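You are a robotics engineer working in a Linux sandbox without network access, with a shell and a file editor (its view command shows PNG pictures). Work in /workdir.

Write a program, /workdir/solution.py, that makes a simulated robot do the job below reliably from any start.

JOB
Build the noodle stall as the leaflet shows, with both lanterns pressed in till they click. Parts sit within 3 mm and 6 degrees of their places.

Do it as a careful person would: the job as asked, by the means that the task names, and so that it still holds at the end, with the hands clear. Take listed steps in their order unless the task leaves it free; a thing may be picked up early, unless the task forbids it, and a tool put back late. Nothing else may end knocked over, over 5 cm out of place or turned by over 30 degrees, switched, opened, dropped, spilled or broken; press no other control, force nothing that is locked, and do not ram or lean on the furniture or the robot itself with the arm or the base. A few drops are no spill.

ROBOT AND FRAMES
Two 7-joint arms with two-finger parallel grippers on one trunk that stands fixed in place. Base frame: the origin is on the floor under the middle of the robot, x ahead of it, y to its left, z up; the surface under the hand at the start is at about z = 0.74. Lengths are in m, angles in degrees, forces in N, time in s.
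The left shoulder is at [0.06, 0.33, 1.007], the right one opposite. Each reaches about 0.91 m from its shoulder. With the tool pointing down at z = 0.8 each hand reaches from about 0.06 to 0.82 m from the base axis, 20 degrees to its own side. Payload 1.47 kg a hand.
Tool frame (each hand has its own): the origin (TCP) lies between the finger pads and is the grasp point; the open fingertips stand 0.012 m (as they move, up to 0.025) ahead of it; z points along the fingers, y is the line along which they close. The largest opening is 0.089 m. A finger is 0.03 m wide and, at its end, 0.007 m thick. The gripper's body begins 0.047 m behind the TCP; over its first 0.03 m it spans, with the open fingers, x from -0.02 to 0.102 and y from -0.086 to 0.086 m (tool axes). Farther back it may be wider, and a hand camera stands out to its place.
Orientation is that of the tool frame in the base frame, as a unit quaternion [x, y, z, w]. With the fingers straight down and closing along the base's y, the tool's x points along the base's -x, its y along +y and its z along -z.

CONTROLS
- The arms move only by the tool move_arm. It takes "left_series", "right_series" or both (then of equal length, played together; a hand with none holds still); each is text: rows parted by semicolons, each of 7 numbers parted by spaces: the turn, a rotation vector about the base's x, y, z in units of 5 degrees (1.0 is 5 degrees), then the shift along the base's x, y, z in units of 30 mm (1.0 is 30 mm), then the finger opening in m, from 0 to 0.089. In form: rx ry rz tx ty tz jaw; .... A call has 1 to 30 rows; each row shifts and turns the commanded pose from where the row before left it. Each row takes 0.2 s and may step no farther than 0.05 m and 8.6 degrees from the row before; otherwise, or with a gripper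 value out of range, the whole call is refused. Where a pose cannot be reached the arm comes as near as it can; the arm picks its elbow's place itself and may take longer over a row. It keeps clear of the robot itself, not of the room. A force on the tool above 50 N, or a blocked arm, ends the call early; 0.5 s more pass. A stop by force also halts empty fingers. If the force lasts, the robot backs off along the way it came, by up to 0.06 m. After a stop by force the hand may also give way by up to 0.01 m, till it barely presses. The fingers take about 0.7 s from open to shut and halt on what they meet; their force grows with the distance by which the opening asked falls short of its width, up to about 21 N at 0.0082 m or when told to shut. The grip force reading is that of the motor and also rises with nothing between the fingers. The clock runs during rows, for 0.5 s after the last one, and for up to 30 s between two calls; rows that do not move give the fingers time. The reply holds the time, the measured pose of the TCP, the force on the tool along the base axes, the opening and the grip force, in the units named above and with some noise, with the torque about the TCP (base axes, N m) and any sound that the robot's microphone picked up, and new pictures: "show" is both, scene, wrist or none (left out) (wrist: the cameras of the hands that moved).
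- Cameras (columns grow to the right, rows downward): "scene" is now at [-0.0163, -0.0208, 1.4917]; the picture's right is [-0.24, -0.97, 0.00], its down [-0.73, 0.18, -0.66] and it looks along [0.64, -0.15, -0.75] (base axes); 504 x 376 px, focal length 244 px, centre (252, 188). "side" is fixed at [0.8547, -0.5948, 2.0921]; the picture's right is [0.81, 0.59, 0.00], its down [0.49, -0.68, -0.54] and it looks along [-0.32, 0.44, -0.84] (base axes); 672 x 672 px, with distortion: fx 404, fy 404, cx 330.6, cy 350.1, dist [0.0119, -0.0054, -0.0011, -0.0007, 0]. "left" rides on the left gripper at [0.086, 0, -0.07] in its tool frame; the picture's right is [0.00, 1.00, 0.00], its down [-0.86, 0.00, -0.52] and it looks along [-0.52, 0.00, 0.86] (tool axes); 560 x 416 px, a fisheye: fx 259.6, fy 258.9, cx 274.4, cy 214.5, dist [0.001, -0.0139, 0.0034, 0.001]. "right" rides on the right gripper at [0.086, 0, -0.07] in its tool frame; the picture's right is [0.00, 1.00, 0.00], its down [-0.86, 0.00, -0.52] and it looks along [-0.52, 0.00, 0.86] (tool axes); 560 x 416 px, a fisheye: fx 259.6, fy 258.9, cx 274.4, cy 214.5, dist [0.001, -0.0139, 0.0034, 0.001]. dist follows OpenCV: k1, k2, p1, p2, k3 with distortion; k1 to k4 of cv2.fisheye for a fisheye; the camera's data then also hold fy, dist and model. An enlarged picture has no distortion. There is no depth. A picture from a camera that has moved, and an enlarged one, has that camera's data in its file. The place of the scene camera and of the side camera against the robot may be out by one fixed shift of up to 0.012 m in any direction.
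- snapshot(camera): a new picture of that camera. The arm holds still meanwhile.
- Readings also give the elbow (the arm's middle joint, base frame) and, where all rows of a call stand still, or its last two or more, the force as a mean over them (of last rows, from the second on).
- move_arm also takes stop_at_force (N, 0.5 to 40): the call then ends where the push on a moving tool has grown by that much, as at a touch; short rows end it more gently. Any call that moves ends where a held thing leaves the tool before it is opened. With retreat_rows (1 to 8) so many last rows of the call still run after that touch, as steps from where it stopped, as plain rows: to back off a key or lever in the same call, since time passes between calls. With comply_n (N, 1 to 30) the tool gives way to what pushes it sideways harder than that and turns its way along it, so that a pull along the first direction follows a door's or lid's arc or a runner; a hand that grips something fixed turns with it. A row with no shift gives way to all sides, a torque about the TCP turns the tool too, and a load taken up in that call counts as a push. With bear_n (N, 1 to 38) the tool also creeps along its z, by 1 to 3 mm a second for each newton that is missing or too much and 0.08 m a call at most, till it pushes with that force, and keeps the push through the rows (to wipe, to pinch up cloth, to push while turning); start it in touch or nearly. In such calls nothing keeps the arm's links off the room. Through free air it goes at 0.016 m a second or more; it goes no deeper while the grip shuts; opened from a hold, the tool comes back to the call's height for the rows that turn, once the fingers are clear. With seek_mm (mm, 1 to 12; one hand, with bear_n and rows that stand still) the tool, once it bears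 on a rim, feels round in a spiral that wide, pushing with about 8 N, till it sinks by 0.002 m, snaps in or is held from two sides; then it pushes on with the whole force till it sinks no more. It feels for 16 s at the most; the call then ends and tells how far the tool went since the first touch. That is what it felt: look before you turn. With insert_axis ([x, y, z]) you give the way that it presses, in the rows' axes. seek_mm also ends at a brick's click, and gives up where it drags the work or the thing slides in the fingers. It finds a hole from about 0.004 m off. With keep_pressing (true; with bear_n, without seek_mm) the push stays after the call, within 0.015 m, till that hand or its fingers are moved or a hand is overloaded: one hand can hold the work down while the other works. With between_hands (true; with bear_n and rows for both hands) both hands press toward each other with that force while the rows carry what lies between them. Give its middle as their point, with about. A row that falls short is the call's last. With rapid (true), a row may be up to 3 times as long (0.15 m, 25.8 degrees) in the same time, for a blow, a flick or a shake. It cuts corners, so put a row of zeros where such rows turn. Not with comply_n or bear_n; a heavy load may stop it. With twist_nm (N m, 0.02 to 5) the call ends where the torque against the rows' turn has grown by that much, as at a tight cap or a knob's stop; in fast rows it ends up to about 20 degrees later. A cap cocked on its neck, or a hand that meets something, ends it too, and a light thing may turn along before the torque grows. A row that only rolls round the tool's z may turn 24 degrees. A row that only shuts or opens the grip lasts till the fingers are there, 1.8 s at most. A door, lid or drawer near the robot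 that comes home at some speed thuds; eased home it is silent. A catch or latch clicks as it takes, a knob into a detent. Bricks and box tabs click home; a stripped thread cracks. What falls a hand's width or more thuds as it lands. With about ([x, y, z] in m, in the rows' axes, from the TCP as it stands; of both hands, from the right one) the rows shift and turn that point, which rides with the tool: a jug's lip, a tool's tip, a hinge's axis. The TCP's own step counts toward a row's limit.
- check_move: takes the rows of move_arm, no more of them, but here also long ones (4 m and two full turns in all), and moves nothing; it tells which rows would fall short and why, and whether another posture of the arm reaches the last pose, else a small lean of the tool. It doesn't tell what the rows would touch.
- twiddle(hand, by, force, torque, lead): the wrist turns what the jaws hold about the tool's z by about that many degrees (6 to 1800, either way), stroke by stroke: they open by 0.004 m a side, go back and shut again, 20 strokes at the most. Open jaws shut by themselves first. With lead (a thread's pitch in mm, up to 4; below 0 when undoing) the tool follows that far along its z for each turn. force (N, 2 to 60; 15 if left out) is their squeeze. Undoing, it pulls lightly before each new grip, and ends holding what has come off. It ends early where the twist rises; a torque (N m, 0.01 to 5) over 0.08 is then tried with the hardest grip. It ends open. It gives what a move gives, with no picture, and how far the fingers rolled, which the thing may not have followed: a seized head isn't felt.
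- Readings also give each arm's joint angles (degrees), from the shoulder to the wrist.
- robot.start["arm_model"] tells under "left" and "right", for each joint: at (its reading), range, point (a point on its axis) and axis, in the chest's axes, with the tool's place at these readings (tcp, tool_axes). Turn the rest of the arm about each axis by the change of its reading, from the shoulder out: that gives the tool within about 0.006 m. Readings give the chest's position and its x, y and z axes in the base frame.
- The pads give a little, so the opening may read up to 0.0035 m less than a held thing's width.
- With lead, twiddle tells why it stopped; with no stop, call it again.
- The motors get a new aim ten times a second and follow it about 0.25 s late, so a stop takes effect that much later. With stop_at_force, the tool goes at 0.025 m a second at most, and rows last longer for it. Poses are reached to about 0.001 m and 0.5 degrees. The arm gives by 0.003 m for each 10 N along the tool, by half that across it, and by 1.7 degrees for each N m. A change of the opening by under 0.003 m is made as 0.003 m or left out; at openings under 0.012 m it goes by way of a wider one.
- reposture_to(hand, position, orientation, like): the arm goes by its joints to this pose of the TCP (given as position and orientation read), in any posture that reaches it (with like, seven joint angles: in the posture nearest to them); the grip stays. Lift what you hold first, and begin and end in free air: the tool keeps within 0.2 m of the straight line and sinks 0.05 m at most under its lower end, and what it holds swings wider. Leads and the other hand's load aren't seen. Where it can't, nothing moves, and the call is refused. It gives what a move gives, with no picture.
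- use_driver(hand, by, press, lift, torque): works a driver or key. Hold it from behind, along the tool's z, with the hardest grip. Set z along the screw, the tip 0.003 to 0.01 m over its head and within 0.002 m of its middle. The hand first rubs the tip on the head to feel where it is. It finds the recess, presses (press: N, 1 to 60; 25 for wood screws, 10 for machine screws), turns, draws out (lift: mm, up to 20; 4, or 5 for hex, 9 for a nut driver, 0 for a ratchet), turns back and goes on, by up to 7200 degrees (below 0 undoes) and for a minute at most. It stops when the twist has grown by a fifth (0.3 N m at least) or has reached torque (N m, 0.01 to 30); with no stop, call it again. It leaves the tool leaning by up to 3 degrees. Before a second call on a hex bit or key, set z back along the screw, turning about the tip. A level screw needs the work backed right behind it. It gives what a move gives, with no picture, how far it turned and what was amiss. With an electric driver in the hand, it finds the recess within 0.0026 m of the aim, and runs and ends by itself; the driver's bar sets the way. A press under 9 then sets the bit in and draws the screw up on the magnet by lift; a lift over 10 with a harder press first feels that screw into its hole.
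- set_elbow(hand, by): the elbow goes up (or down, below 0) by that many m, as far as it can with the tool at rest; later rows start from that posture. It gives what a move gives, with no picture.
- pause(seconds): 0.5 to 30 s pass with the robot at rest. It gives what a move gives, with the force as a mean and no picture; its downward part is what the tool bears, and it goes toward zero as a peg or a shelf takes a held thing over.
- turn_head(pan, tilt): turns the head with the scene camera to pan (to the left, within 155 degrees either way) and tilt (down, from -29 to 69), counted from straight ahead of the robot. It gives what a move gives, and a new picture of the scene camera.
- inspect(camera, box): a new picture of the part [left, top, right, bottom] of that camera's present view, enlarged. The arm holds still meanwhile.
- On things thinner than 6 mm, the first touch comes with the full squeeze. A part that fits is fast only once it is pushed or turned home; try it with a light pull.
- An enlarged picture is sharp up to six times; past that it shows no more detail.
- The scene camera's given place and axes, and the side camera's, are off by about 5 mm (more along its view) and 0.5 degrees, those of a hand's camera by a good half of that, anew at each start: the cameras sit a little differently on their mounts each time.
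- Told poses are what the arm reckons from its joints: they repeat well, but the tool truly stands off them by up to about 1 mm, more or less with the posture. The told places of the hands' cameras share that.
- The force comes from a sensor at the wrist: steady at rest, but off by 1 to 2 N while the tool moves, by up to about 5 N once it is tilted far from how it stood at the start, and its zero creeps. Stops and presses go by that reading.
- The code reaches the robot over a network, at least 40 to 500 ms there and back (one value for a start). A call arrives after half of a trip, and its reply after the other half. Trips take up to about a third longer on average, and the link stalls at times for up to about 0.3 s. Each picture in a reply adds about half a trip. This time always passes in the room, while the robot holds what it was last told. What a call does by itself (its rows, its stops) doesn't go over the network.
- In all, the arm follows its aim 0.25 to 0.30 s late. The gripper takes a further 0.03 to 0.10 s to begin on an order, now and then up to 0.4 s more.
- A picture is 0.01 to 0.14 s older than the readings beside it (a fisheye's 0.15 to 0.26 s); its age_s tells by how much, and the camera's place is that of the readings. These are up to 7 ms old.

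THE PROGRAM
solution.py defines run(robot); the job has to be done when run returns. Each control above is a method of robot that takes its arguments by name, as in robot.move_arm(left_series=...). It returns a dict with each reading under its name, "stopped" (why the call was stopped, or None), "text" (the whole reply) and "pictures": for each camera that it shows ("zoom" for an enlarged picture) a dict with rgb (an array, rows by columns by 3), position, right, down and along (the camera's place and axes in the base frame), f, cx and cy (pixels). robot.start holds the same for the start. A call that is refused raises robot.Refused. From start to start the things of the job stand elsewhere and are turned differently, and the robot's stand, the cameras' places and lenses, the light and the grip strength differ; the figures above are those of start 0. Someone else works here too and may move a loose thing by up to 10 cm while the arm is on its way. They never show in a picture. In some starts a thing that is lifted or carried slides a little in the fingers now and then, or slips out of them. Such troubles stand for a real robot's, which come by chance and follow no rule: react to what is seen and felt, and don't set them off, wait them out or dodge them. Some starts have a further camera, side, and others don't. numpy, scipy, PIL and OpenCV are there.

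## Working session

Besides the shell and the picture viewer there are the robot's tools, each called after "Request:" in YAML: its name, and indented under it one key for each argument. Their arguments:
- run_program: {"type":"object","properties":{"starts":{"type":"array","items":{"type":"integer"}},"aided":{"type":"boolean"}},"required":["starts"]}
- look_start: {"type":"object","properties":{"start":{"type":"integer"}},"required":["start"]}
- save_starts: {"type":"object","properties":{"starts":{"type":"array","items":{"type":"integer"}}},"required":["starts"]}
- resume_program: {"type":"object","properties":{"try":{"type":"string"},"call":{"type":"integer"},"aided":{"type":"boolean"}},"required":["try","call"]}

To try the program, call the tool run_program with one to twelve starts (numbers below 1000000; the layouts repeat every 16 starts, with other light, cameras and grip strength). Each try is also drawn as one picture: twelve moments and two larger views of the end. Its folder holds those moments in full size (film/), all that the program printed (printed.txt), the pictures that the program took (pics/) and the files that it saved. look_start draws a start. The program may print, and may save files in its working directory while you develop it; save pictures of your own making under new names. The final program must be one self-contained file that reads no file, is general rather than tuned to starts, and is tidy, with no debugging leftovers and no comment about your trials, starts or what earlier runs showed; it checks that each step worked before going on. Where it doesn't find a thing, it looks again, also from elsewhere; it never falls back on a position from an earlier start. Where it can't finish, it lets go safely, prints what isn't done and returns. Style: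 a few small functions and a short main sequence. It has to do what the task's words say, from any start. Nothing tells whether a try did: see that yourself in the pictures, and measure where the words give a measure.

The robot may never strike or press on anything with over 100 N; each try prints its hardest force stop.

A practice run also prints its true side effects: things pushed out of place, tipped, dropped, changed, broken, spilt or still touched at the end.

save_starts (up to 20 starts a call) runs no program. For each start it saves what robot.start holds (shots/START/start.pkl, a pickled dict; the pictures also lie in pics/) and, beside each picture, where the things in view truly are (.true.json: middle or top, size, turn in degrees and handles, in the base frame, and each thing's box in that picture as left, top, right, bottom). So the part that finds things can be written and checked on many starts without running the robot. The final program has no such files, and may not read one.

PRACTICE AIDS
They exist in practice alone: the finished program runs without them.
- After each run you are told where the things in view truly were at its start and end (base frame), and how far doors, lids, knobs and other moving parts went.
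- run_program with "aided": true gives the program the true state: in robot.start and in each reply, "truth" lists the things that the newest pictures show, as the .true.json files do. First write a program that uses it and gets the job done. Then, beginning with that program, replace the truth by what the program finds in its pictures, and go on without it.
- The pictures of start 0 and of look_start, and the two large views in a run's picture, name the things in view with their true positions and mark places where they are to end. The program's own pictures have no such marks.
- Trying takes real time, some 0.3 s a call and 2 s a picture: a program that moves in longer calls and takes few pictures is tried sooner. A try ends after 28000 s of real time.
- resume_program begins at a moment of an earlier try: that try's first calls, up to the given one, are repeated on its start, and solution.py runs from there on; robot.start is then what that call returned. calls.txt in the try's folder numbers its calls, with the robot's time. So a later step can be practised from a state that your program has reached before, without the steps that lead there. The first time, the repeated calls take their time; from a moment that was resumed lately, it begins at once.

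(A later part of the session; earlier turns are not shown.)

```bash
cd /workdir; wc -l src/*.py; cat src/a_geometry.py src/b_kit.py
```

```text
  188 src/a_geometry.py
  179 src/b_kit.py
  286 src/c_vision.py
  253 src/d_arm.py
  309 src/e_plan.py
  224 src/f_bench.py
  323 src/g_job.py
 1762 total
"""Build the noodle stall in the leaflet's order.

Every part has a model made of convex solids. Parts are found by their colours, measured by
fitting the model's edges to the hand cameras' pictures, and put in with guarded moves.
Lengths are in mm, angles in degrees, and poses are 4 x 4 matrices.
"""
from collections import namedtuple
from contextlib import suppress
from functools import cached_property, lru_cache
from itertools import cycle, product

import cv2
import numpy as np
from numpy.linalg import inv, norm
from scipy.spatial import ConvexHull
from scipy.spatial.transform import Rotation

X, Y, Z = np.eye(3)


class Trouble(Exception):
    """A step did not work."""


class DeadEnd(Exception):
    """Trying again will not help."""


# ---------------------------------------------------------------- poses and solids

def first(entry):
    return entry[0]


def dot(a, b):
    return np.einsum("...i,...i", a, b)


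def unit(v):
    return v / np.sqrt(dot(v, v) + 1e-30)[..., None]


def pose(at=(0, 0, 0), turn=(0, 0, 0)):
    """Pose from a position and a rotation vector; stacks of them give a stack of poses."""
    at, turn = np.broadcast_arrays(np.asarray(at, float), np.asarray(turn, float))
    T = np.zeros(at.shape[:-1] + (4, 4))
    turns = Rotation.from_rotvec(turn.reshape(-1, 3).copy(), degrees=True)
    T[..., :3, :3] = turns.as_matrix().reshape(at.shape + (3,))
    T[..., :3, 3], T[..., 3, 3] = at, 1
    return T


def spins(angles):
    return pose(turn=np.multiply.outer(angles, Z))


def rotvec(T):
    return Rotation.from_matrix(T[..., :3, :3]).as_rotvec(degrees=True)


def angle(a, b):
    return np.degrees(np.arctan2(norm(np.cross(a, b), axis=-1), dot(a, b)))


def swing(a, b):
    """Rotation vector of the shortest turn from direction a to direction b."""
    return unit(np.cross(a, b) + 1e-7 * np.cross(a, X + 2 * Y)) * angle(a, b)[..., None]


def carry(T, points):
    moved = np.atleast_2d(points) @ np.swapaxes(T[..., :3, :3], -1, -2) + T[..., None, :3, 3]
    return moved[..., 0, :] if np.ndim(points) == 1 else moved


def raised(T, height):
    return pose(np.multiply.outer(height, Z)) @ T


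def along_edges(edges, step):
    """Evenly spaced points on the edges, and the edges' directions there."""
    ways = edges[:, 1] - edges[:, 0]
    ends = np.cumsum(norm(ways, axis=1))
    marks = np.arange(step / 2, ends[-1] if len(ends) else 0, step)
    i = np.searchsorted(ends, marks)
    return edges[i, 1] - unit(ways[i]) * (ends[i] - marks)[:, None], unit(ways[i])


class Solid:
    """A convex solid lofted through rings. An edge is two ends and two face normals."""

    def __init__(self, colour, *rings):
        v = np.array(rings, float)
        w = np.roll(v, -1, 1)
        sides = unit(np.cross((w - v)[:-1] + (w - v)[1:], np.diff(v + w, axis=0)))
        caps = unit(np.cross(v, w).sum(1))[:, None].repeat(v.shape[1], 1)
        faces = np.concatenate([-caps[:1], sides, caps[-1:]])
        around = np.stack([v, w, faces[:-1], faces[1:]], 2)
        lengthwise = np.stack([v[:-1], v[1:], sides, np.roll(sides, 1, 1)], 2)
        self.colour, self.corners = colour, v.reshape(-1, 3)
        self.edges = np.concatenate([around, lengthwise]).reshape(-1, 4, 3)
        self.hull = ConvexHull(self.corners)
        self.planes = np.unique(self.hull.equations.round(5), axis=0)
        self.centre = self.corners.mean(0)
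        self.radius = norm(self.corners - self.centre, axis=1).max()

    def depth(self, points):
        """How far inside the solid each point lies."""
        return -(points @ self.planes[:, :3].T + self.planes[:, 3]).max(-1)

    def hides(self, points, eye):
        outside = points @ self.planes[:, :3].T + self.planes[:, 3] + 0.3
        slope = (eye - points) @ self.planes[:, :3].T
        crossing = -outside / np.where(slope == 0, 1e-9, slope)
        return np.where(slope < 0, crossing, 0).max(1) < np.where(slope >= 0, crossing, 1).min(1)

    def mesh(self, step):
        """Points all over the surface, about this far apart."""
        points = []
        for triangle in self.corners[self.hull.simplices]:
            count = int(2 * np.ptp(triangle, axis=0).max() / step) + 1
            a, b = np.array([ab for ab in product(range(count + 1), repeat=2) if sum(ab) <= count]).T / count
            points.append(np.c_[a, b, 1 - a - b] @ triangle)
        points = np.concatenate(points)
        return points[np.unique((points / step).round(), axis=0, return_index=True)[1]]

    def skin(self, area):
        """Points strewn over the surface, one for each such area, and their normals."""
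        rng = np.random.default_rng(0)
        triangles = self.corners[self.hull.simplices]
        sizes = norm(np.cross(*(triangles[:, 1:] - triangles[:, :1]).swapaxes(0, 1)), axis=1) / 2
        i = np.searchsorted(np.cumsum(sizes), np.arange(area / 2, sizes.sum(), area))
        weights = rng.dirichlet(np.ones(3), len(i))
        return (triangles[i] * weights[..., None]).sum(1), self.hull.equations[i, :3]


class Shape:
    """Solids, with the outlines of holes and prints (marks) on their faces, and the prints' colour (ink)."""

    def __init__(self, *solids, marks=(), ink=None):
        facing = [0 * m + 0.9 * unit(np.cross(m, np.roll(m, -1, 0)).sum(0)) for m in marks]
        rims = [np.stack([m, np.roll(m, -1, 0), normal, normal], 1) for m, normal in zip(marks, facing)]
        self.solids = solids
        self.edges = np.concatenate([s.edges for s in solids] + rims)
        self.corners = np.concatenate([s.corners for s in solids])
        area = sum(s.hull.area for s in solids) / 300
        skins = [s.skin(area) for s in solids]
        self.skin, self.normals = (np.concatenate(column) for column in zip(*skins))
        self.colours = np.repeat([s.colour for s in solids], [len(p) for p, _ in skins])
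        for mark in marks if ink else ():
            self.colours[((self.skin > mark.min(0) - 0.5) & (self.skin < mark.max(0) + 0.5)).all(1)] = ink

    @cached_property
    def outline(self):
        """Points on the corners, edges and faces, close enough together that no part can pass between them."""
        sharp = self.edges[dot(self.edges[:, 2], self.edges[:, 3]) < 0.85]
        faces = [s.mesh(s.radius ** 0.5) for s in self.solids]
        points = np.concatenate([self.corners, along_edges(sharp, 5)[0], *faces])
        return points[np.max([s.depth(points) for s in self.solids], 0) < 0.5]

    def contains(self, points, margin=0):
        return any((s.depth(points) > -margin).any() for s in self.solids)


def circle(radius, z, x=0, y=0):
    a = np.radians(np.arange(0, 360, 15))
    return np.c_[np.cos(a), np.sin(a), 0 * a] * radius + (x, y, z)


def oblong(dx, dy, z, x=0, y=0):
    return np.array([(-1, -1, 0), (1, -1, 0), (1, 1, 0), (-1, 1, 0)]) * (dx / 2, dy / 2, 0) + (x, y, z)


def box(colour, dx, dy, bottom, top, x=0, y=0):
    return Solid(colour, oblong(dx, dy, bottom, x, y), oblong(dx, dy, top, x, y))


def lathe(colour, *profile, x=0, y=0):
    return Solid(colour, *(circle(radius, z, x, y) for radius, z in profile))


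def sheet(colour, thickness, *outline):
    """A flat piece standing across x, from its outline in (y, z)."""
    return Solid(colour, *([(x, y, z) for y, z in outline] for x in (-thickness / 2, thickness / 2)))


def beam(colour, length, *outline):
    """A piece lying along y, from its outline in (x, z)."""
    return Solid(colour, *([(x, y, z) for x, z in outline] for y in (length / 2, -length / 2)))


# ---------------------------------------------------------------- the kit

WOOD, BROWN, BLUE, RED, TEAL, BLACK, WHITE, MAT, PALE, CARD, KNOWN = range(11)
MAT_TOP, TABLE_TOP = -18, -27
PAIR = (-1, 1)


class Kind:
    """A sort of part. It stands on its origin and is gripped across its x axis at its hub.

    colour    what it is searched by
    bites     how far the fingertips may pass the hub, best first
    shifts    how far along y from the hub it may be gripped
    asides    how far from the middle of the pads the hub may lie
    sink      how far it goes down from meeting the stall until it is seated
    turns     the turns about z that leave it the same
    downs     its directions that can point down when it lies about, the steadiest first
    tips      directions that may point down when it is let go, for it to tip over from there
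    bearer    the sort of part that it rests on, if that is not the base
    holds     other places (y, z) and directions across which it can be gripped to move it aside or hand it over
    twin      whether only the bevels at its foot tell it from itself upside down
    lead      how far it is tilted about x as it goes in
    play      how far to the side of its seat it may seem to be when it is in
    squeeze   how much narrower than it the fingers are told to shut
    """

    def __init__(self, name, shape, colour, hub=0, width=0, bites=(), shifts=(0,), asides=(0,), sink=12,
                 turns=(0, 180), downs=(-Z, X), tips=(), bearer=None, holds=(), twin=False, lead=0, play=4, squeeze=99):
        self.name, self.shape, self.colour, self.hub, self.width = name, shape, colour, hub * Z, width
        self.bites, self.shifts, self.asides, self.holds, self.squeeze = bites, shifts, asides, holds, squeeze
        self.sink, self.bearer, self.twin, self.lead, self.play = sink, bearer, twin, lead, play
        self.middle = hub * Z if len(turns) > 2 else shape.skin.mean(0)
        self.turns, self.round = spins(turns), len(turns) > 2
        self.rests = [self.stand(self.face(down)) for down in downs]
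        self.leans = [self.stand(carry(pose(turn=tilt * Y), -Z)) for tilt in (-70, -45, -20, 20, 45, 70)]
        self.stages = [(T, T) for T in self.rests[:2]] + [(self.stand(down), self.rests[0]) for down in tips]

    def face(self, down):
        """The normal of the side on which it comes to rest when that direction is turned down."""
        planes = ConvexHull(self.shape.corners).equations
        clearance = -(planes[:, :3] @ self.shape.skin.mean(0) + planes[:, 3])
        return planes[np.argmax(planes[:, :3] @ down / clearance), :3]

    def stand(self, down):
        """Its pose on a level floor at z = 0, with that direction down and its middle over the origin."""
        T = pose(turn=swing(down, -Z)) @ pose(-self.middle)
        return raised(T, -carry(T, self.shape.corners)[:, 2].min())


def card(colour, length, height, prints, ink):
    """A piece of card with prints, outlined as (z, y), on its front (-x) and upside down on its back."""
    y, faces = length / 2, [pose(-2 * X, -90 * Y), pose((2, 0, height), 90 * Y)]
    return Shape(sheet(colour, 4, (2 - y, 0), (y - 2, 0), (y, 2), (y, height), (-y, height), (-y, 2)),
                 marks=[carry(face, outline) for outline in prints for face in faces], ink=ink)


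def rails(x, y, length, gap):
    return [box(WOOD, 6, length, MAT_TOP, MAT_TOP + 12.5, x + side * (gap + 6) / 2, y) for side in PAIR]


def bushing(x, y, radius):
    return lathe(WOOD, (radius, MAT_TOP), (radius, MAT_TOP + 12), x=x, y=y)


ANY = range(0, 360, 15)
STOOL = Kind("stool", Shape(lathe(WOOD, (4, 0), (5, 1), (5, 32)),
                            lathe(BLUE, (12, 32), (12, 40.4), (10.6, 42))),
             BLUE, 36.5, 24, (8, 5, 3), asides=(0, -7, 7), turns=ANY, downs=(X, Z, -Z), tips=[X + Z / 2],
             holds=[(0, 22, X), (0, 14, X), (0, 5, X)])
LANTERN = Kind("lantern", Shape(lathe(WOOD, (2, 0), (3, 1.2), (3, 12)), lathe(BLACK, (5.5, 12), (5.5, 16)),
                                lathe(BLACK, (3.25, 16), (3.25, 46)), lathe(BLACK, (6, 78), (6, 81)),
                                lathe(RED, (6, 46), (9.9, 49.1), (10.5, 50.2), (11.95, 56), (11.95, 68),
                                      (10.5, 73.8), (9.9, 74.9), (6, 78))),
               RED, 62, 24, (10, 7, 4), asides=(0, -7, 7), turns=ANY, downs=(X,), squeeze=5.5,
               holds=[(0, 22, X), (0, 14, X), (0, 6, X)])
POST = Kind("post", Shape(lathe(WOOD, (4.5, 0), (6, 1.5), (6, 124)), lathe(WOOD, (3.5, 124), (3.5, 134), (1.9, 136))),
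            WOOD, 110, 12, (22, 10, 4), asides=(0, -7, 7, -11, 11), turns=ANY, downs=(X,),
            holds=[(0, 62, X), (0, 20, X)])
BLOCK = Kind("counter block", Shape(Solid(BROWN, oblong(19, 129, 0), oblong(22, 132, 1.5), oblong(22, 132, 52))),
             BROWN, 42, 22, (12, 6), (0, -15, 15), holds=list(product((-58, 58), [26], (X, Z))), twin=True)
PLANK = Kind("counter plank", Shape(box(WOOD, 36, 188, 0, 7),
                                    marks=[circle(11.5, 7), circle(6.75, 7, y=80), circle(6.75, 7, y=-80)]),
             WOOD, 3.5, 36, (7.5, 4.5), (0, -20, 20), sink=72, downs=(-Z,), bearer=POST, lead=1.5)
POT = Kind("pot", Shape(lathe(BLACK, (10, 0), (11, 1), (11, 22)), lathe(WOOD, (12, 22), (12, 24), (3, 27)),
                        lathe(WOOD, (3, 27), (3, 31))),
           (WOOD, BLACK), 22, 24, (10, 6, 3), asides=(0, -7, 7), sink=7, turns=ANY, bearer=PLANK)
GABLE = Kind("gable beam", Shape(sheet(BROWN, 14, (-54, 16), (54, 16), (54, 27.7), (0, 50.4), (-54, 27.7)),
                                 box(BROWN, 14, 112.4, 0, 16),
                                 *(box(BROWN, 14, 7.7, 0, 6, y=side * 60.05) for side in PAIR),
                                 *(box(BROWN, 14, 5.1, 0, 16, y=side * 66.45) for side in PAIR)),
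             BROWN, 34, 14, (12, 6), (0, -12, 12), bearer=POST, holds=[(-44, 16, Z), (44, 16, Z)])
CURTAIN = Kind("curtain", Shape(box(WOOD, 5.8, 186.5, 30, 42), box(BLACK, 2, 139, 0, 30)),
               WOOD, 36, 6, (9, 5), (0, -15, 15), sink=10, turns=(0,), downs=(X, -X), bearer=GABLE,
               holds=[(-88, 36, Z), (88, 36, Z)])
ROOF = Kind("roof", Shape(beam(TEAL, 200, (-72, 3.6), (-72, 0), (0, 30.2), (0, 33.8)),
                          beam(TEAL, 200, (0, 33.8), (0, 30.2), (72, 0), (72, 3.6)),
                          box(BROWN, 14, 200, 30.6, 49.3), marks=[oblong(4.5, 85.2, 49.3)]),
            TEAL, 42, 14, (8, 5, 2), (0, -20, 20), sink=18, turns=(0,), downs=(-Z,), bearer=GABLE, play=2.5)
MENU = Kind("menu wall", card(CARD, 136, 108, [oblong(37.3, 12.8, 0, 78.4, 17.73 * (i - 2.5)) for i in range(6)], PALE),
            (WOOD, PALE), 98, 4, (15, 8), (0, -15, 15), turns=(0,), downs=(X,), twin=True, lead=1.2,
            holds=[(51 * a, 54 + 37 * b, unit(Y - a * b * Z)) for a in PAIR for b in PAIR])
WINDOW = Kind("window wall", card(CARD, 64, 78, [oblong(13.5, 14.8, 0, z, y) for z in (33.7, 48.7, 63.7)
                                                 for y in (-15.9, 0, 15.9)], PALE),
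              (WOOD, PALE, WHITE), 68, 4, (15, 8), (0, -22, 22), downs=(X,), twin=True, lead=2.4,
              holds=[(0, 10, Y), (0, 30, Y), (-22, 39, Z), (22, 39, Z)])
SIGN = Kind("sign", card(PALE, 84, 42, [circle(1, 0) * (6, 7.7, 0) + (24, -26.7, 0)], RED),
            (PALE, WHITE, BLACK), 32, 4, (12, 6), (0, -18, 18), sink=8, turns=(0,), downs=(X,), bearer=ROOF,
            holds=[(-34, 21, Z), (34, 21, Z), (0, 10, Y)], twin=True, lead=2)

# The base and the bench round it, measured from the middle of the four post holes.
PLATE = box(WOOD, 170, 200, MAT_TOP, 0, x=-20)
BASE = Kind("base", Shape(PLATE, marks=[
    *(circle(6.2, 0, x, y) for x in (-48, 48) for y in (-80, 80)),
    *(circle(5.2, 0, -87, y) for y in (-46, 0, 46)), *(circle(3.15, 0, -87, y) for y in (-86, 86)),
    *(oblong(65.1, 4.4, 0, 5, y) for y in (-80, 80)), oblong(4.4, 137.1, 0, 48), oblong(23.2, 133.2, 0, -48)]),
    WOOD, turns=(0,), downs=(-Z,))
BENCH = Kind("bench", Shape(
    box(MAT, 327, 836, TABLE_TOP, MAT_TOP, x=-75.5),
    *(box(WOOD, 48, 8, MAT_TOP, -8, -210, y) for y in (-40, 50)),
    *rails(-163, -270, 111, 3), *rails(-115, 300, 110, 4.5), *rails(-211, 300, 68, 4.5),
    *rails(-163, 250, 50, 4.5), *rails(-163, 350, 50, 4.5),
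    *(bushing(55, y, 12) for y in (-165, -225, -285, -345)), *(bushing(-5, y, 11) for y in (-165, -225, -285)),
    bushing(-5, -345, 9), bushing(-65, -345, 9),
    box(BLUE, 280, 270, TABLE_TOP, 80, 245, -490), box(WHITE, 1200, 100, TABLE_TOP, 2000, 0, -675)), MAT)
BASE_ON_MAT = Kind("base", Shape(PLATE, *(box(MAT, 170, 40, TABLE_TOP, MAT_TOP, -20, y) for y in (-125, 125))),
                   WOOD, turns=(0,), downs=(-Z,))
LEAFLET = Kind("leaflet", Shape(beam(WHITE, 420, (0, 0), (130, 0), (125.5, 269))), WHITE, turns=(0,), downs=(-Z,))

# What is packed: in a rack (x, y, z) or loose (None).
PACKED = [(ROOF, None), (BLOCK, None), *[(GABLE, None)] * 2, *[(LANTERN, None)] * 2, *[(STOOL, None)] * 3,
          (POT, None), (PLANK, (-210, 5, -8)), (CURTAIN, (-163, -270, MAT_TOP)), (MENU, (-115, 300, MAT_TOP)),
          (SIGN, (-211, 300, MAT_TOP)), *((WINDOW, (-163, y, MAT_TOP)) for y in (250, 350)),
          *((POST, (55, y, MAT_TOP)) for y in (-165, -225, -285, -345))]

# The leaflet's steps: what goes where on the base.
STEPS = [(BLOCK, pose((-48, 0, -12))), *((STOOL, pose((-87, y, -12))) for y in (0, 46, -46)),
         (MENU, pose((48, 0, -12))), *((WINDOW, pose((5, y, -12), 90 * Z)) for y in (-80, 80)),
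         *((POST, pose((x, y, -12))) for x in (48, -48) for y in (80, -80)),
         (PLANK, pose((-48, 0, 40))),
         (POT, pose((-48, 0, 40))), *((LANTERN, pose((-87, y, -12))) for y in (86, -86)),
         *((GABLE, pose((0, y, 112), 90 * Z)) for y in (80, -80)),
         (CURTAIN, pose((-60, 0, 88))), (ROOF, pose((0, 0, 133))), (SIGN, pose((0, 0, 174.3)))]


class Thing:
    """A part, or anything else that is in the way, and where it is (None: not known)."""

    def __init__(self, kind, T=None):
        self.kind, self.shape, self.T, self.goal, self.lost = kind, kind.shape, T, None, False
        self.origin, self.detours, self.failed_takes, self.failed_puts = None, 0, [], []

    @property
    def hub(self):
        return carry(self.T, self.kind.hub)

    @property
    def corners(self):
        return carry(self.T, self.shape.corners)

    def overturned(self):
        return self.T @ pose(self.shape.corners[:, 2].max() * Z, 180 * Y)

    def aligned(self, goal):
        """Of the poses that are as good as the goal, the one nearest to the present pose."""
        choices = goal @ (spins(np.arange(0, 360, 0.25)) if self.kind.round else self.kind.turns)
        return choices[np.argmin(norm(rotvec(inv(choices) @ self.T), axis=1))]

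    def error(self, goal):
        """How far its middle is from that pose, and by how much it is turned from it."""
        offset = inv(self.aligned(goal)) @ self.T
        middle = (self.shape.corners.min(0) + self.shape.corners.max(0)) / 2
        return carry(offset, middle) - middle, norm(rotvec(offset))

    def sits(self, seat):
        """Whether it is down in that seat, as far as pictures can tell."""
        shift, turn = self.error(seat)
        return norm(shift[:2]) < self.kind.play and abs(shift[2]) < 2.8 and turn < 5
```

```bash
cd /workdir; cat src/c_vision.py
```

```text
# ---------------------------------------------------------------- seeing

# Colours as (log red/green, log blue/green).
PALETTE = [(WOOD, 0.35, -0.63), (WOOD, 0.38, -0.85), (BROWN, 0.56, -0.52), (BROWN, 0.85, -0.6),
           (RED, 1.7, -0.3), (BLUE, -0.55, 0.38), (BLUE, -0.25, 0.25), (TEAL, -0.75, -0.1), (TEAL, -0.5, -0.07),
           (WHITE, 0.05, -0.05), (MAT, -0.09, -0.14), (PALE, 0.2, -0.32)]

# How far it bears out a model's colour (row) that the picture shows another (column).
AGREEMENT = np.where(np.eye(KNOWN + 1), 1.0, -1.0 * np.isin(range(KNOWN + 1), (MAT, PALE)))
AGREEMENT[BLACK, PALE] = AGREEMENT[WOOD, PALE] = -0.5
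AGREEMENT[CARD, WOOD], AGREEMENT[CARD, PALE], AGREEMENT[PALE, WHITE] = 1, 0.5, 1

# What a colour also looks like in bright light.
LIT = {BROWN: [WOOD], CARD: [WOOD, WHITE], PALE: [WHITE]}


def camera_pose(picture):
    T = pose(np.array(picture["position"]) * 1000)
    axes = np.column_stack([picture[axis] for axis in ("right", "down", "along")])
    T[:3, :3] = Rotation.from_matrix(axes).as_matrix()
    return T


class View:
    """An enlarged picture (these have no distortion) with its camera's pose and what hangs before it."""

    def __init__(self, picture, T, screens=()):
        self.rgb, self.T, self.screens = picture["rgb"].astype(np.float32), T, list(screens)
        self.f, self.centre = picture["f"], np.array([picture["cx"], picture["cy"]]) - 0.5
        self.size = np.array(self.rgb.shape[1::-1])
        self.tones = cv2.GaussianBlur(16 * np.sqrt(self.rgb + 4), (0, 0), 0.8)

    def project(self, points, camera=None):
        local = carry(inv(self.T if camera is None else camera), points)
        return local[..., :2] / np.maximum(local[..., 2:], 1) * self.f + self.centre

    def shows(self, pixels, border=0):
        inside = (pixels >= border) & (pixels <= self.size - 1 - border)
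        return inside[..., 0] & inside[..., 1]

    def on_level(self, pixels, z):
        rays = np.c_[(pixels - self.centre) / self.f, np.ones(len(pixels))] @ self.T[:3, :3].T
        return self.T[:3, 3] + rays * (z - self.T[2, 3]) / np.minimum(rays[:, 2:], -0.01)

    @cached_property
    def names(self):
        """Each pixel's colour name."""
        smooth = cv2.GaussianBlur(self.rgb, (0, 0), 1)
        light = np.log(smooth + 6) + 0.35 * (smooth / 255) ** 4
        red, blue = light[..., 0] - light[..., 1], light[..., 2] - light[..., 1]
        nearest = np.argmin([(red - r) ** 2 + (blue - b) ** 2 for _, r, b in PALETTE], 0)
        names = np.array([name for name, _, _ in PALETTE], np.uint8)[nearest]
        bright = smooth.max(2)
        dark = bright < np.maximum(cv2.blur(bright, (25, 25)) * 0.65, np.where(names == WHITE, 70, 28))
        names[dark & np.isin(names, (WHITE, MAT, PALE))] = BLACK
        names[(bright > 210) & (names == BROWN)] = WOOD
        return names

    def colours(self, known):
        """The colour names, with KNOWN where a known thing stands that is not the mat."""
        mask = np.zeros_like(self.names)
        for thing in known + self.screens:
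            for solid in thing.shape.solids:
                corners = carry(thing.T, solid.corners)
                corners = corners[dot(corners - self.T[:3, 3], self.T[:3, 2]) > 15]
                if len(corners) and solid.colour != MAT:
                    hull = cv2.convexHull(self.project(corners).round().astype(np.int32))
                    alike = np.isin(self.names, (solid.colour, BLACK, PALE, *LIT.get(solid.colour, ())))
                    mask |= cv2.polylines(cv2.fillConvexPoly(0 * mask, hull, 1), [hull], True, 1, 4) & alike
        return np.where(mask, KNOWN, self.names)

    def contrast(self, pixels, normals, reach):
        """The strength of edges across each normal, from -reach to reach pixels."""
        line = pixels[:, None] + np.arange(-reach - 1, reach + 2)[:, None] * normals[:, None]
        aside = normals[:, None, ::-1] * (1.5, -1.5)
        tones = sum(cv2.remap(self.tones, (line + k * aside).astype(np.float32), None, cv2.INTER_LINEAR,
                              borderMode=cv2.BORDER_REPLICATE) for k in (-1, 0, 1))
        return norm(tones[:, 2:] - tones[:, :-2], axis=2) / 6


def hidden(points, eye, things):
    """Which points these things hide from the eye."""
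    result = np.zeros(len(points), bool)
    for thing in things:
        local, origin = carry(inv(thing.T), points), carry(inv(thing.T), eye)
        rays = unit(local - origin)
        for solid in thing.shape.solids:
            near = ~result & (norm(np.cross(rays, solid.centre - origin), axis=1) < solid.radius)
            if near.any() and solid.depth(origin) < 0:
                result[near] = solid.hides(local[near], origin)
    return result


def visible_edges(thing, view, others):
    """Points on the thing's edges that the view should show, and the edges' normals in the picture."""
    edges, eye = thing.shape.edges, carry(inv(thing.T), view.T[:3, 3])
    facing = dot(edges[:, 2:], unit(eye - edges[:, :1]))
    drawn = (facing.prod(1) < 0) | (facing.max(1) > 0.2) & (dot(edges[:, 2], edges[:, 3]) < 0.85)
    points, ways = along_edges(edges[drawn], 4 * norm(eye - thing.kind.hub) / view.f)
    points, ahead = carry(thing.T, points), carry(thing.T, points + ways)
    keep = view.shows(view.project(points), 5)
    keep[keep] = ~hidden(points[keep], view.T[:3, 3], [thing] + others + view.screens)
    return points[keep], unit(view.project(ahead[keep]) - view.project(points[keep]))[:, ::-1] * (1, -1)


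def nearest_edges(contrast, expected, window):
    """For each row of contrast: the offset of the edge that suits the expected one, and its strength."""
    before, peak, after = contrast[:, :-2], contrast[:, 1:-1], contrast[:, 2:]
    offsets = np.arange(peak.shape[1]) - peak.shape[1] // 2
    offsets = offsets + (0.5 * (before - after) / np.minimum(before - 2 * peak + after, -1e-6)).clip(-1, 1)
    strength = np.where((peak >= before) & (peak > after) & (peak > 2), peak / (peak + 4), 0)
    best = np.argmax(strength * np.exp(-0.5 * ((offsets - expected[:, None]) / window) ** 2), 1)
    rows = np.arange(len(best))
    return offsets[rows, best], strength[rows, best]


def best_match(contrast, jacobian, weights, spread):
    """The step within the spread that lays the most model points on edges."""
    rng, step = np.random.default_rng(0), np.zeros(len(spread))
    chosen = np.searchsorted(np.cumsum(weights), np.linspace(0, weights.sum(), 300, endpoint=False))
    strength, jacobian = (contrast / (contrast + 6))[chosen].astype(np.float32), jacobian[chosen]
    reach = strength.shape[1] // 2
    for share, blur in ((1, 2.5), (0.35, 1.5), (0.12, 0.7)):
        smooth = cv2.GaussianBlur(strength, (0, 1), blur)
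        trials = step + rng.normal(size=(3000, len(spread))) * spread * share * rng.uniform(0.1, 1.3, (3000, 1))
        columns = (trials @ jacobian.T + reach).round().clip(0, 2 * reach).astype(int)
        scores = smooth[np.arange(len(smooth)), columns].mean(1) - 0.004 * ((trials / spread) ** 2).sum(1)
        step = trials[np.argmax(scores)]
    return step


def fit(thing, views, others, spread, axes=np.eye(4), camera_spread=(0,) * 6):
    """Move the thing until its edges lie on the pictures' edges; return the share of them that do.

    spread says how far its pose may be off, in shifts along and turns about the given axes.
    With camera_spread, one correction to the views' cameras is found and applied as well.
    """
    frame = pose(thing.hub, rotvec(axes))
    spread = np.r_[spread, camera_spread].astype(float)
    basis, spread = np.eye(12)[spread > 0], spread[spread > 0]
    total = np.zeros(len(spread))

    def motions(step):
        twist = step @ basis
        return frame @ pose(twist[:3], twist[3:6]) @ inv(frame), pose(twist[6:9], twist[9:])

    nudges = [motions(step) for step in 0.1 * np.eye(len(spread))]
    for reach in (45, 8, 6):
        jacobian, contrast = [], []
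        for view in views:
            points, normals = visible_edges(thing, view, others)
            if len(points):
                pixels = view.project(points)
                jacobian.append(np.column_stack([dot(view.project(carry(move, points), view.T @ camera) - pixels,
                                                     normals) * 10 for move, camera in nudges]))
                contrast.append(view.contrast(pixels, normals, reach))
        if sum(map(len, contrast)) < 15:
            return 0.0
        weights = np.concatenate([np.full(len(rows), min(1, 100 / len(rows))) for rows in contrast])
        jacobian, contrast = np.concatenate(jacobian), np.concatenate(contrast)
        step = best_match(contrast, jacobian, weights, spread) if reach > 8 else 0 * total
        for window in (3, 2, 1.5, 1, 1):
            offsets, strength = nearest_edges(contrast, jacobian @ step, window)
            weighted = jacobian.T * strength / (1 + ((offsets - jacobian @ step) / (0.6 * window)) ** 2) ** 2
            step = np.linalg.solve(weighted @ jacobian + np.diag(spread ** -2),
                                   weighted @ offsets - total / spread ** 2)
        move, camera = motions(step)
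        total, thing.T = total + step, move @ thing.T
        for view in views:
            view.T = view.T @ camera
    return np.average((strength > 0) & (np.abs(offsets - jacobian @ step) < 1.2), weights=weights)


def measure(thing, views, others, spreads, axes=np.eye(4)):
    """Fit within the first spread; go by a wider one, and the last two views, only if that does clearly better."""
    start, best = thing.T, (-1, thing.T)
    for rank, spread in enumerate(spreads):
        if best[0] < 0.78:
            thing.T = start
            fit(thing, views[-2:] if rank else views, others, spread, axes)
            best = max(best, (fit(thing, views, others, spreads[0], axes) - 0.07 * bool(rank), thing.T), key=first)
    thing.T = best[1]
    return best[0]


def colour_fill(shape, poses, views, colours, stride=1):
    """For each pose, how well the pictures' colours bear the shape out and end where it ends, from -1 to 1."""
    gain, weight = np.zeros(len(poses)), np.full(len(poses), 10 / stride)
    for view, names in zip(views, colours):
        cameras = inv(poses) @ view.T
        pixels = view.project(shape.skin[::stride], cameras)
        facing = (unit(cameras[:, :3, 3] - shape.skin.mean(0)) @ shape.normals[::stride].T).clip(0) * view.shows(pixels)
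        seen, around = (cv2.remap(names, places.astype(np.float32), None, cv2.INTER_NEAREST, borderValue=KNOWN)
                        for places in (pixels, 2 * pixels - pixels.mean(1, keepdims=True)))
        own = shape.colours[::stride]
        gain += dot(facing, AGREEMENT[own, seen] - 0.5 * AGREEMENT[own, around].clip(0))
        weight += dot(facing, np.where(seen == KNOWN, 0.3, 1))
    return gain / weight


def patch_pixels(names, colour, widest):
    """Pixels in patches of that colour, or those colours, that are no more than so many pixels wide."""
    fitting = np.zeros(names.shape, bool)
    for name in np.atleast_1d(colour):
        _, labels, sizes, _ = cv2.connectedComponentsWithStats((names == name).astype(np.uint8))
        fitting |= (sizes[:, 2:4].max(1) < widest)[labels] & (labels > 0)
    return np.argwhere(cv2.erode(fitting.astype(np.uint8), np.ones((3, 3))))[::2, ::-1]


def guesses(kind, rests, views, colours, floor):
    """Likely poses of a loose thing that lies in one of these ways, best first.

    floor gives the height under points (NaN: not there).
    """
    rng, found, size = np.random.default_rng(0), [], np.ptp(kind.shape.corners, axis=0).max()
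    grid = size / 12 + 3
    patches = [patch_pixels(names, kind.colour, 2.5 * size * view.f / (view.T[2, 3] - floor(None)))
               for view, names in zip(views, colours)]

    def placed(rest, places):
        at = np.c_[places[:, :2], np.nan_to_num(floor(places), nan=floor(None))]
        return pose(at, places[:, 2:] * Z) @ rest

    def best_of(rest, trials, stride):
        """Of each row of trial places (x, y, yaw) the best, and its fill."""
        places = trials.reshape(-1, 3)
        fills = colour_fill(kind.shape, placed(rest, places), views, colours, stride) - np.isnan(floor(places))
        fills = fills.reshape(len(trials), -1)
        return trials[np.arange(len(trials)), fills.argmax(1)], fills.max(1)

    def improved(rest, places, share, count, stride):
        steps = rng.normal(size=(len(places), count, 3)) * (grid, grid, 12) * share * (np.arange(count) > 0)[:, None]
        return best_of(rest, places[:, None] + steps, stride)

    for rest in rests:
        height = floor(None) + carry(rest, kind.middle)[2]
        spots = np.concatenate([view.on_level(pixels, height)[:, :2] for view, pixels in zip(views, patches)])
        cells, counts = np.unique((spots[np.isfinite(floor(spots))] / grid).round(), axis=0, return_counts=True)
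        yaws = range(0, 360, 15) if abs(rest[2, 2]) < 0.99 else [0] if kind.round else range(-90, 90, 15)
        cells = cells[np.argsort(-counts)[:20000 // len(yaws)]]
        trials = np.array([[(*cell * grid, yaw) for yaw in yaws] for cell in cells])
        if len(trials):
            places, fills = best_of(rest, trials, 5)
            places, fills = improved(rest, places[np.argsort(-fills)[:250]], 0.5, 30, 5)
            distinct = []
            for _ in range(12):
                distinct.append(places[np.argmax(fills)])
                fills[norm((places - distinct[-1]) / (grid, grid, 30), axis=1) < 1.5] = -2
            places = np.array(distinct)
            for share in (0.5, 0.2):
                places, fills = improved(rest, places, share, 120, 1)
            found += zip(fills, placed(rest, places))
    poses = [T for fill, T in sorted(found, key=first, reverse=True) if fill > 0.1]
    return [T for i, T in enumerate(poses)
            if all(norm(carry(T - other, kind.shape.corners), axis=1).max() > grid for other in poses[:i])]


def ribbing(T, views):
    """How plainly the pictures show rows of tiles on the front slope of a roof in this pose."""
    points = carry(T, [(-x, y, 33.8 - 0.42 * x) for x in range(20, 65) for y in (-60, 0, 60)])
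    contrasts = []
    for view in views:
        pixels, above = view.project(points), angle(view.T[:3, 3] - points, Z) < 45
        across = unit(view.project(points + T[:3, 0]) - pixels)
        contrasts.append(view.contrast(pixels, across, 0)[above & view.shows(pixels, 5)])
    return np.median(np.r_[np.concatenate(contrasts).ravel(), 0])


def upside_down(thing, view, others):
    """Whether the edges that tell its foot from its top show more plainly the other way up."""
    edges = [visible_edges(Thing(thing.kind, T), view, others) for T in (thing.T, thing.overturned())]
    pixels, strengths = [view.project(points) for points, _ in edges], []
    for own, other, (_, normals) in zip(pixels, pixels[::-1], edges):
        telling = norm(own[:, None] - other, axis=2).min(1) > 3
        contrast = view.contrast(own, normals, 1).max(1)[telling]
        strengths.append(np.sum(contrast / (contrast + 6)) / (len(contrast) + 1))
    return strengths[1] > strengths[0] + 0.05


def best_fit(kind, poses, views, spread, least):
    """Fit from each of these poses; the best outcome, or None if too few edges bear it out."""
    trials = [Thing(kind, T) for T in poses]
    supports = [fit(trial, views, [], spread) for trial in trials]
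    return trials[np.argmax(supports)].T if max(supports, default=0) > least else None
```

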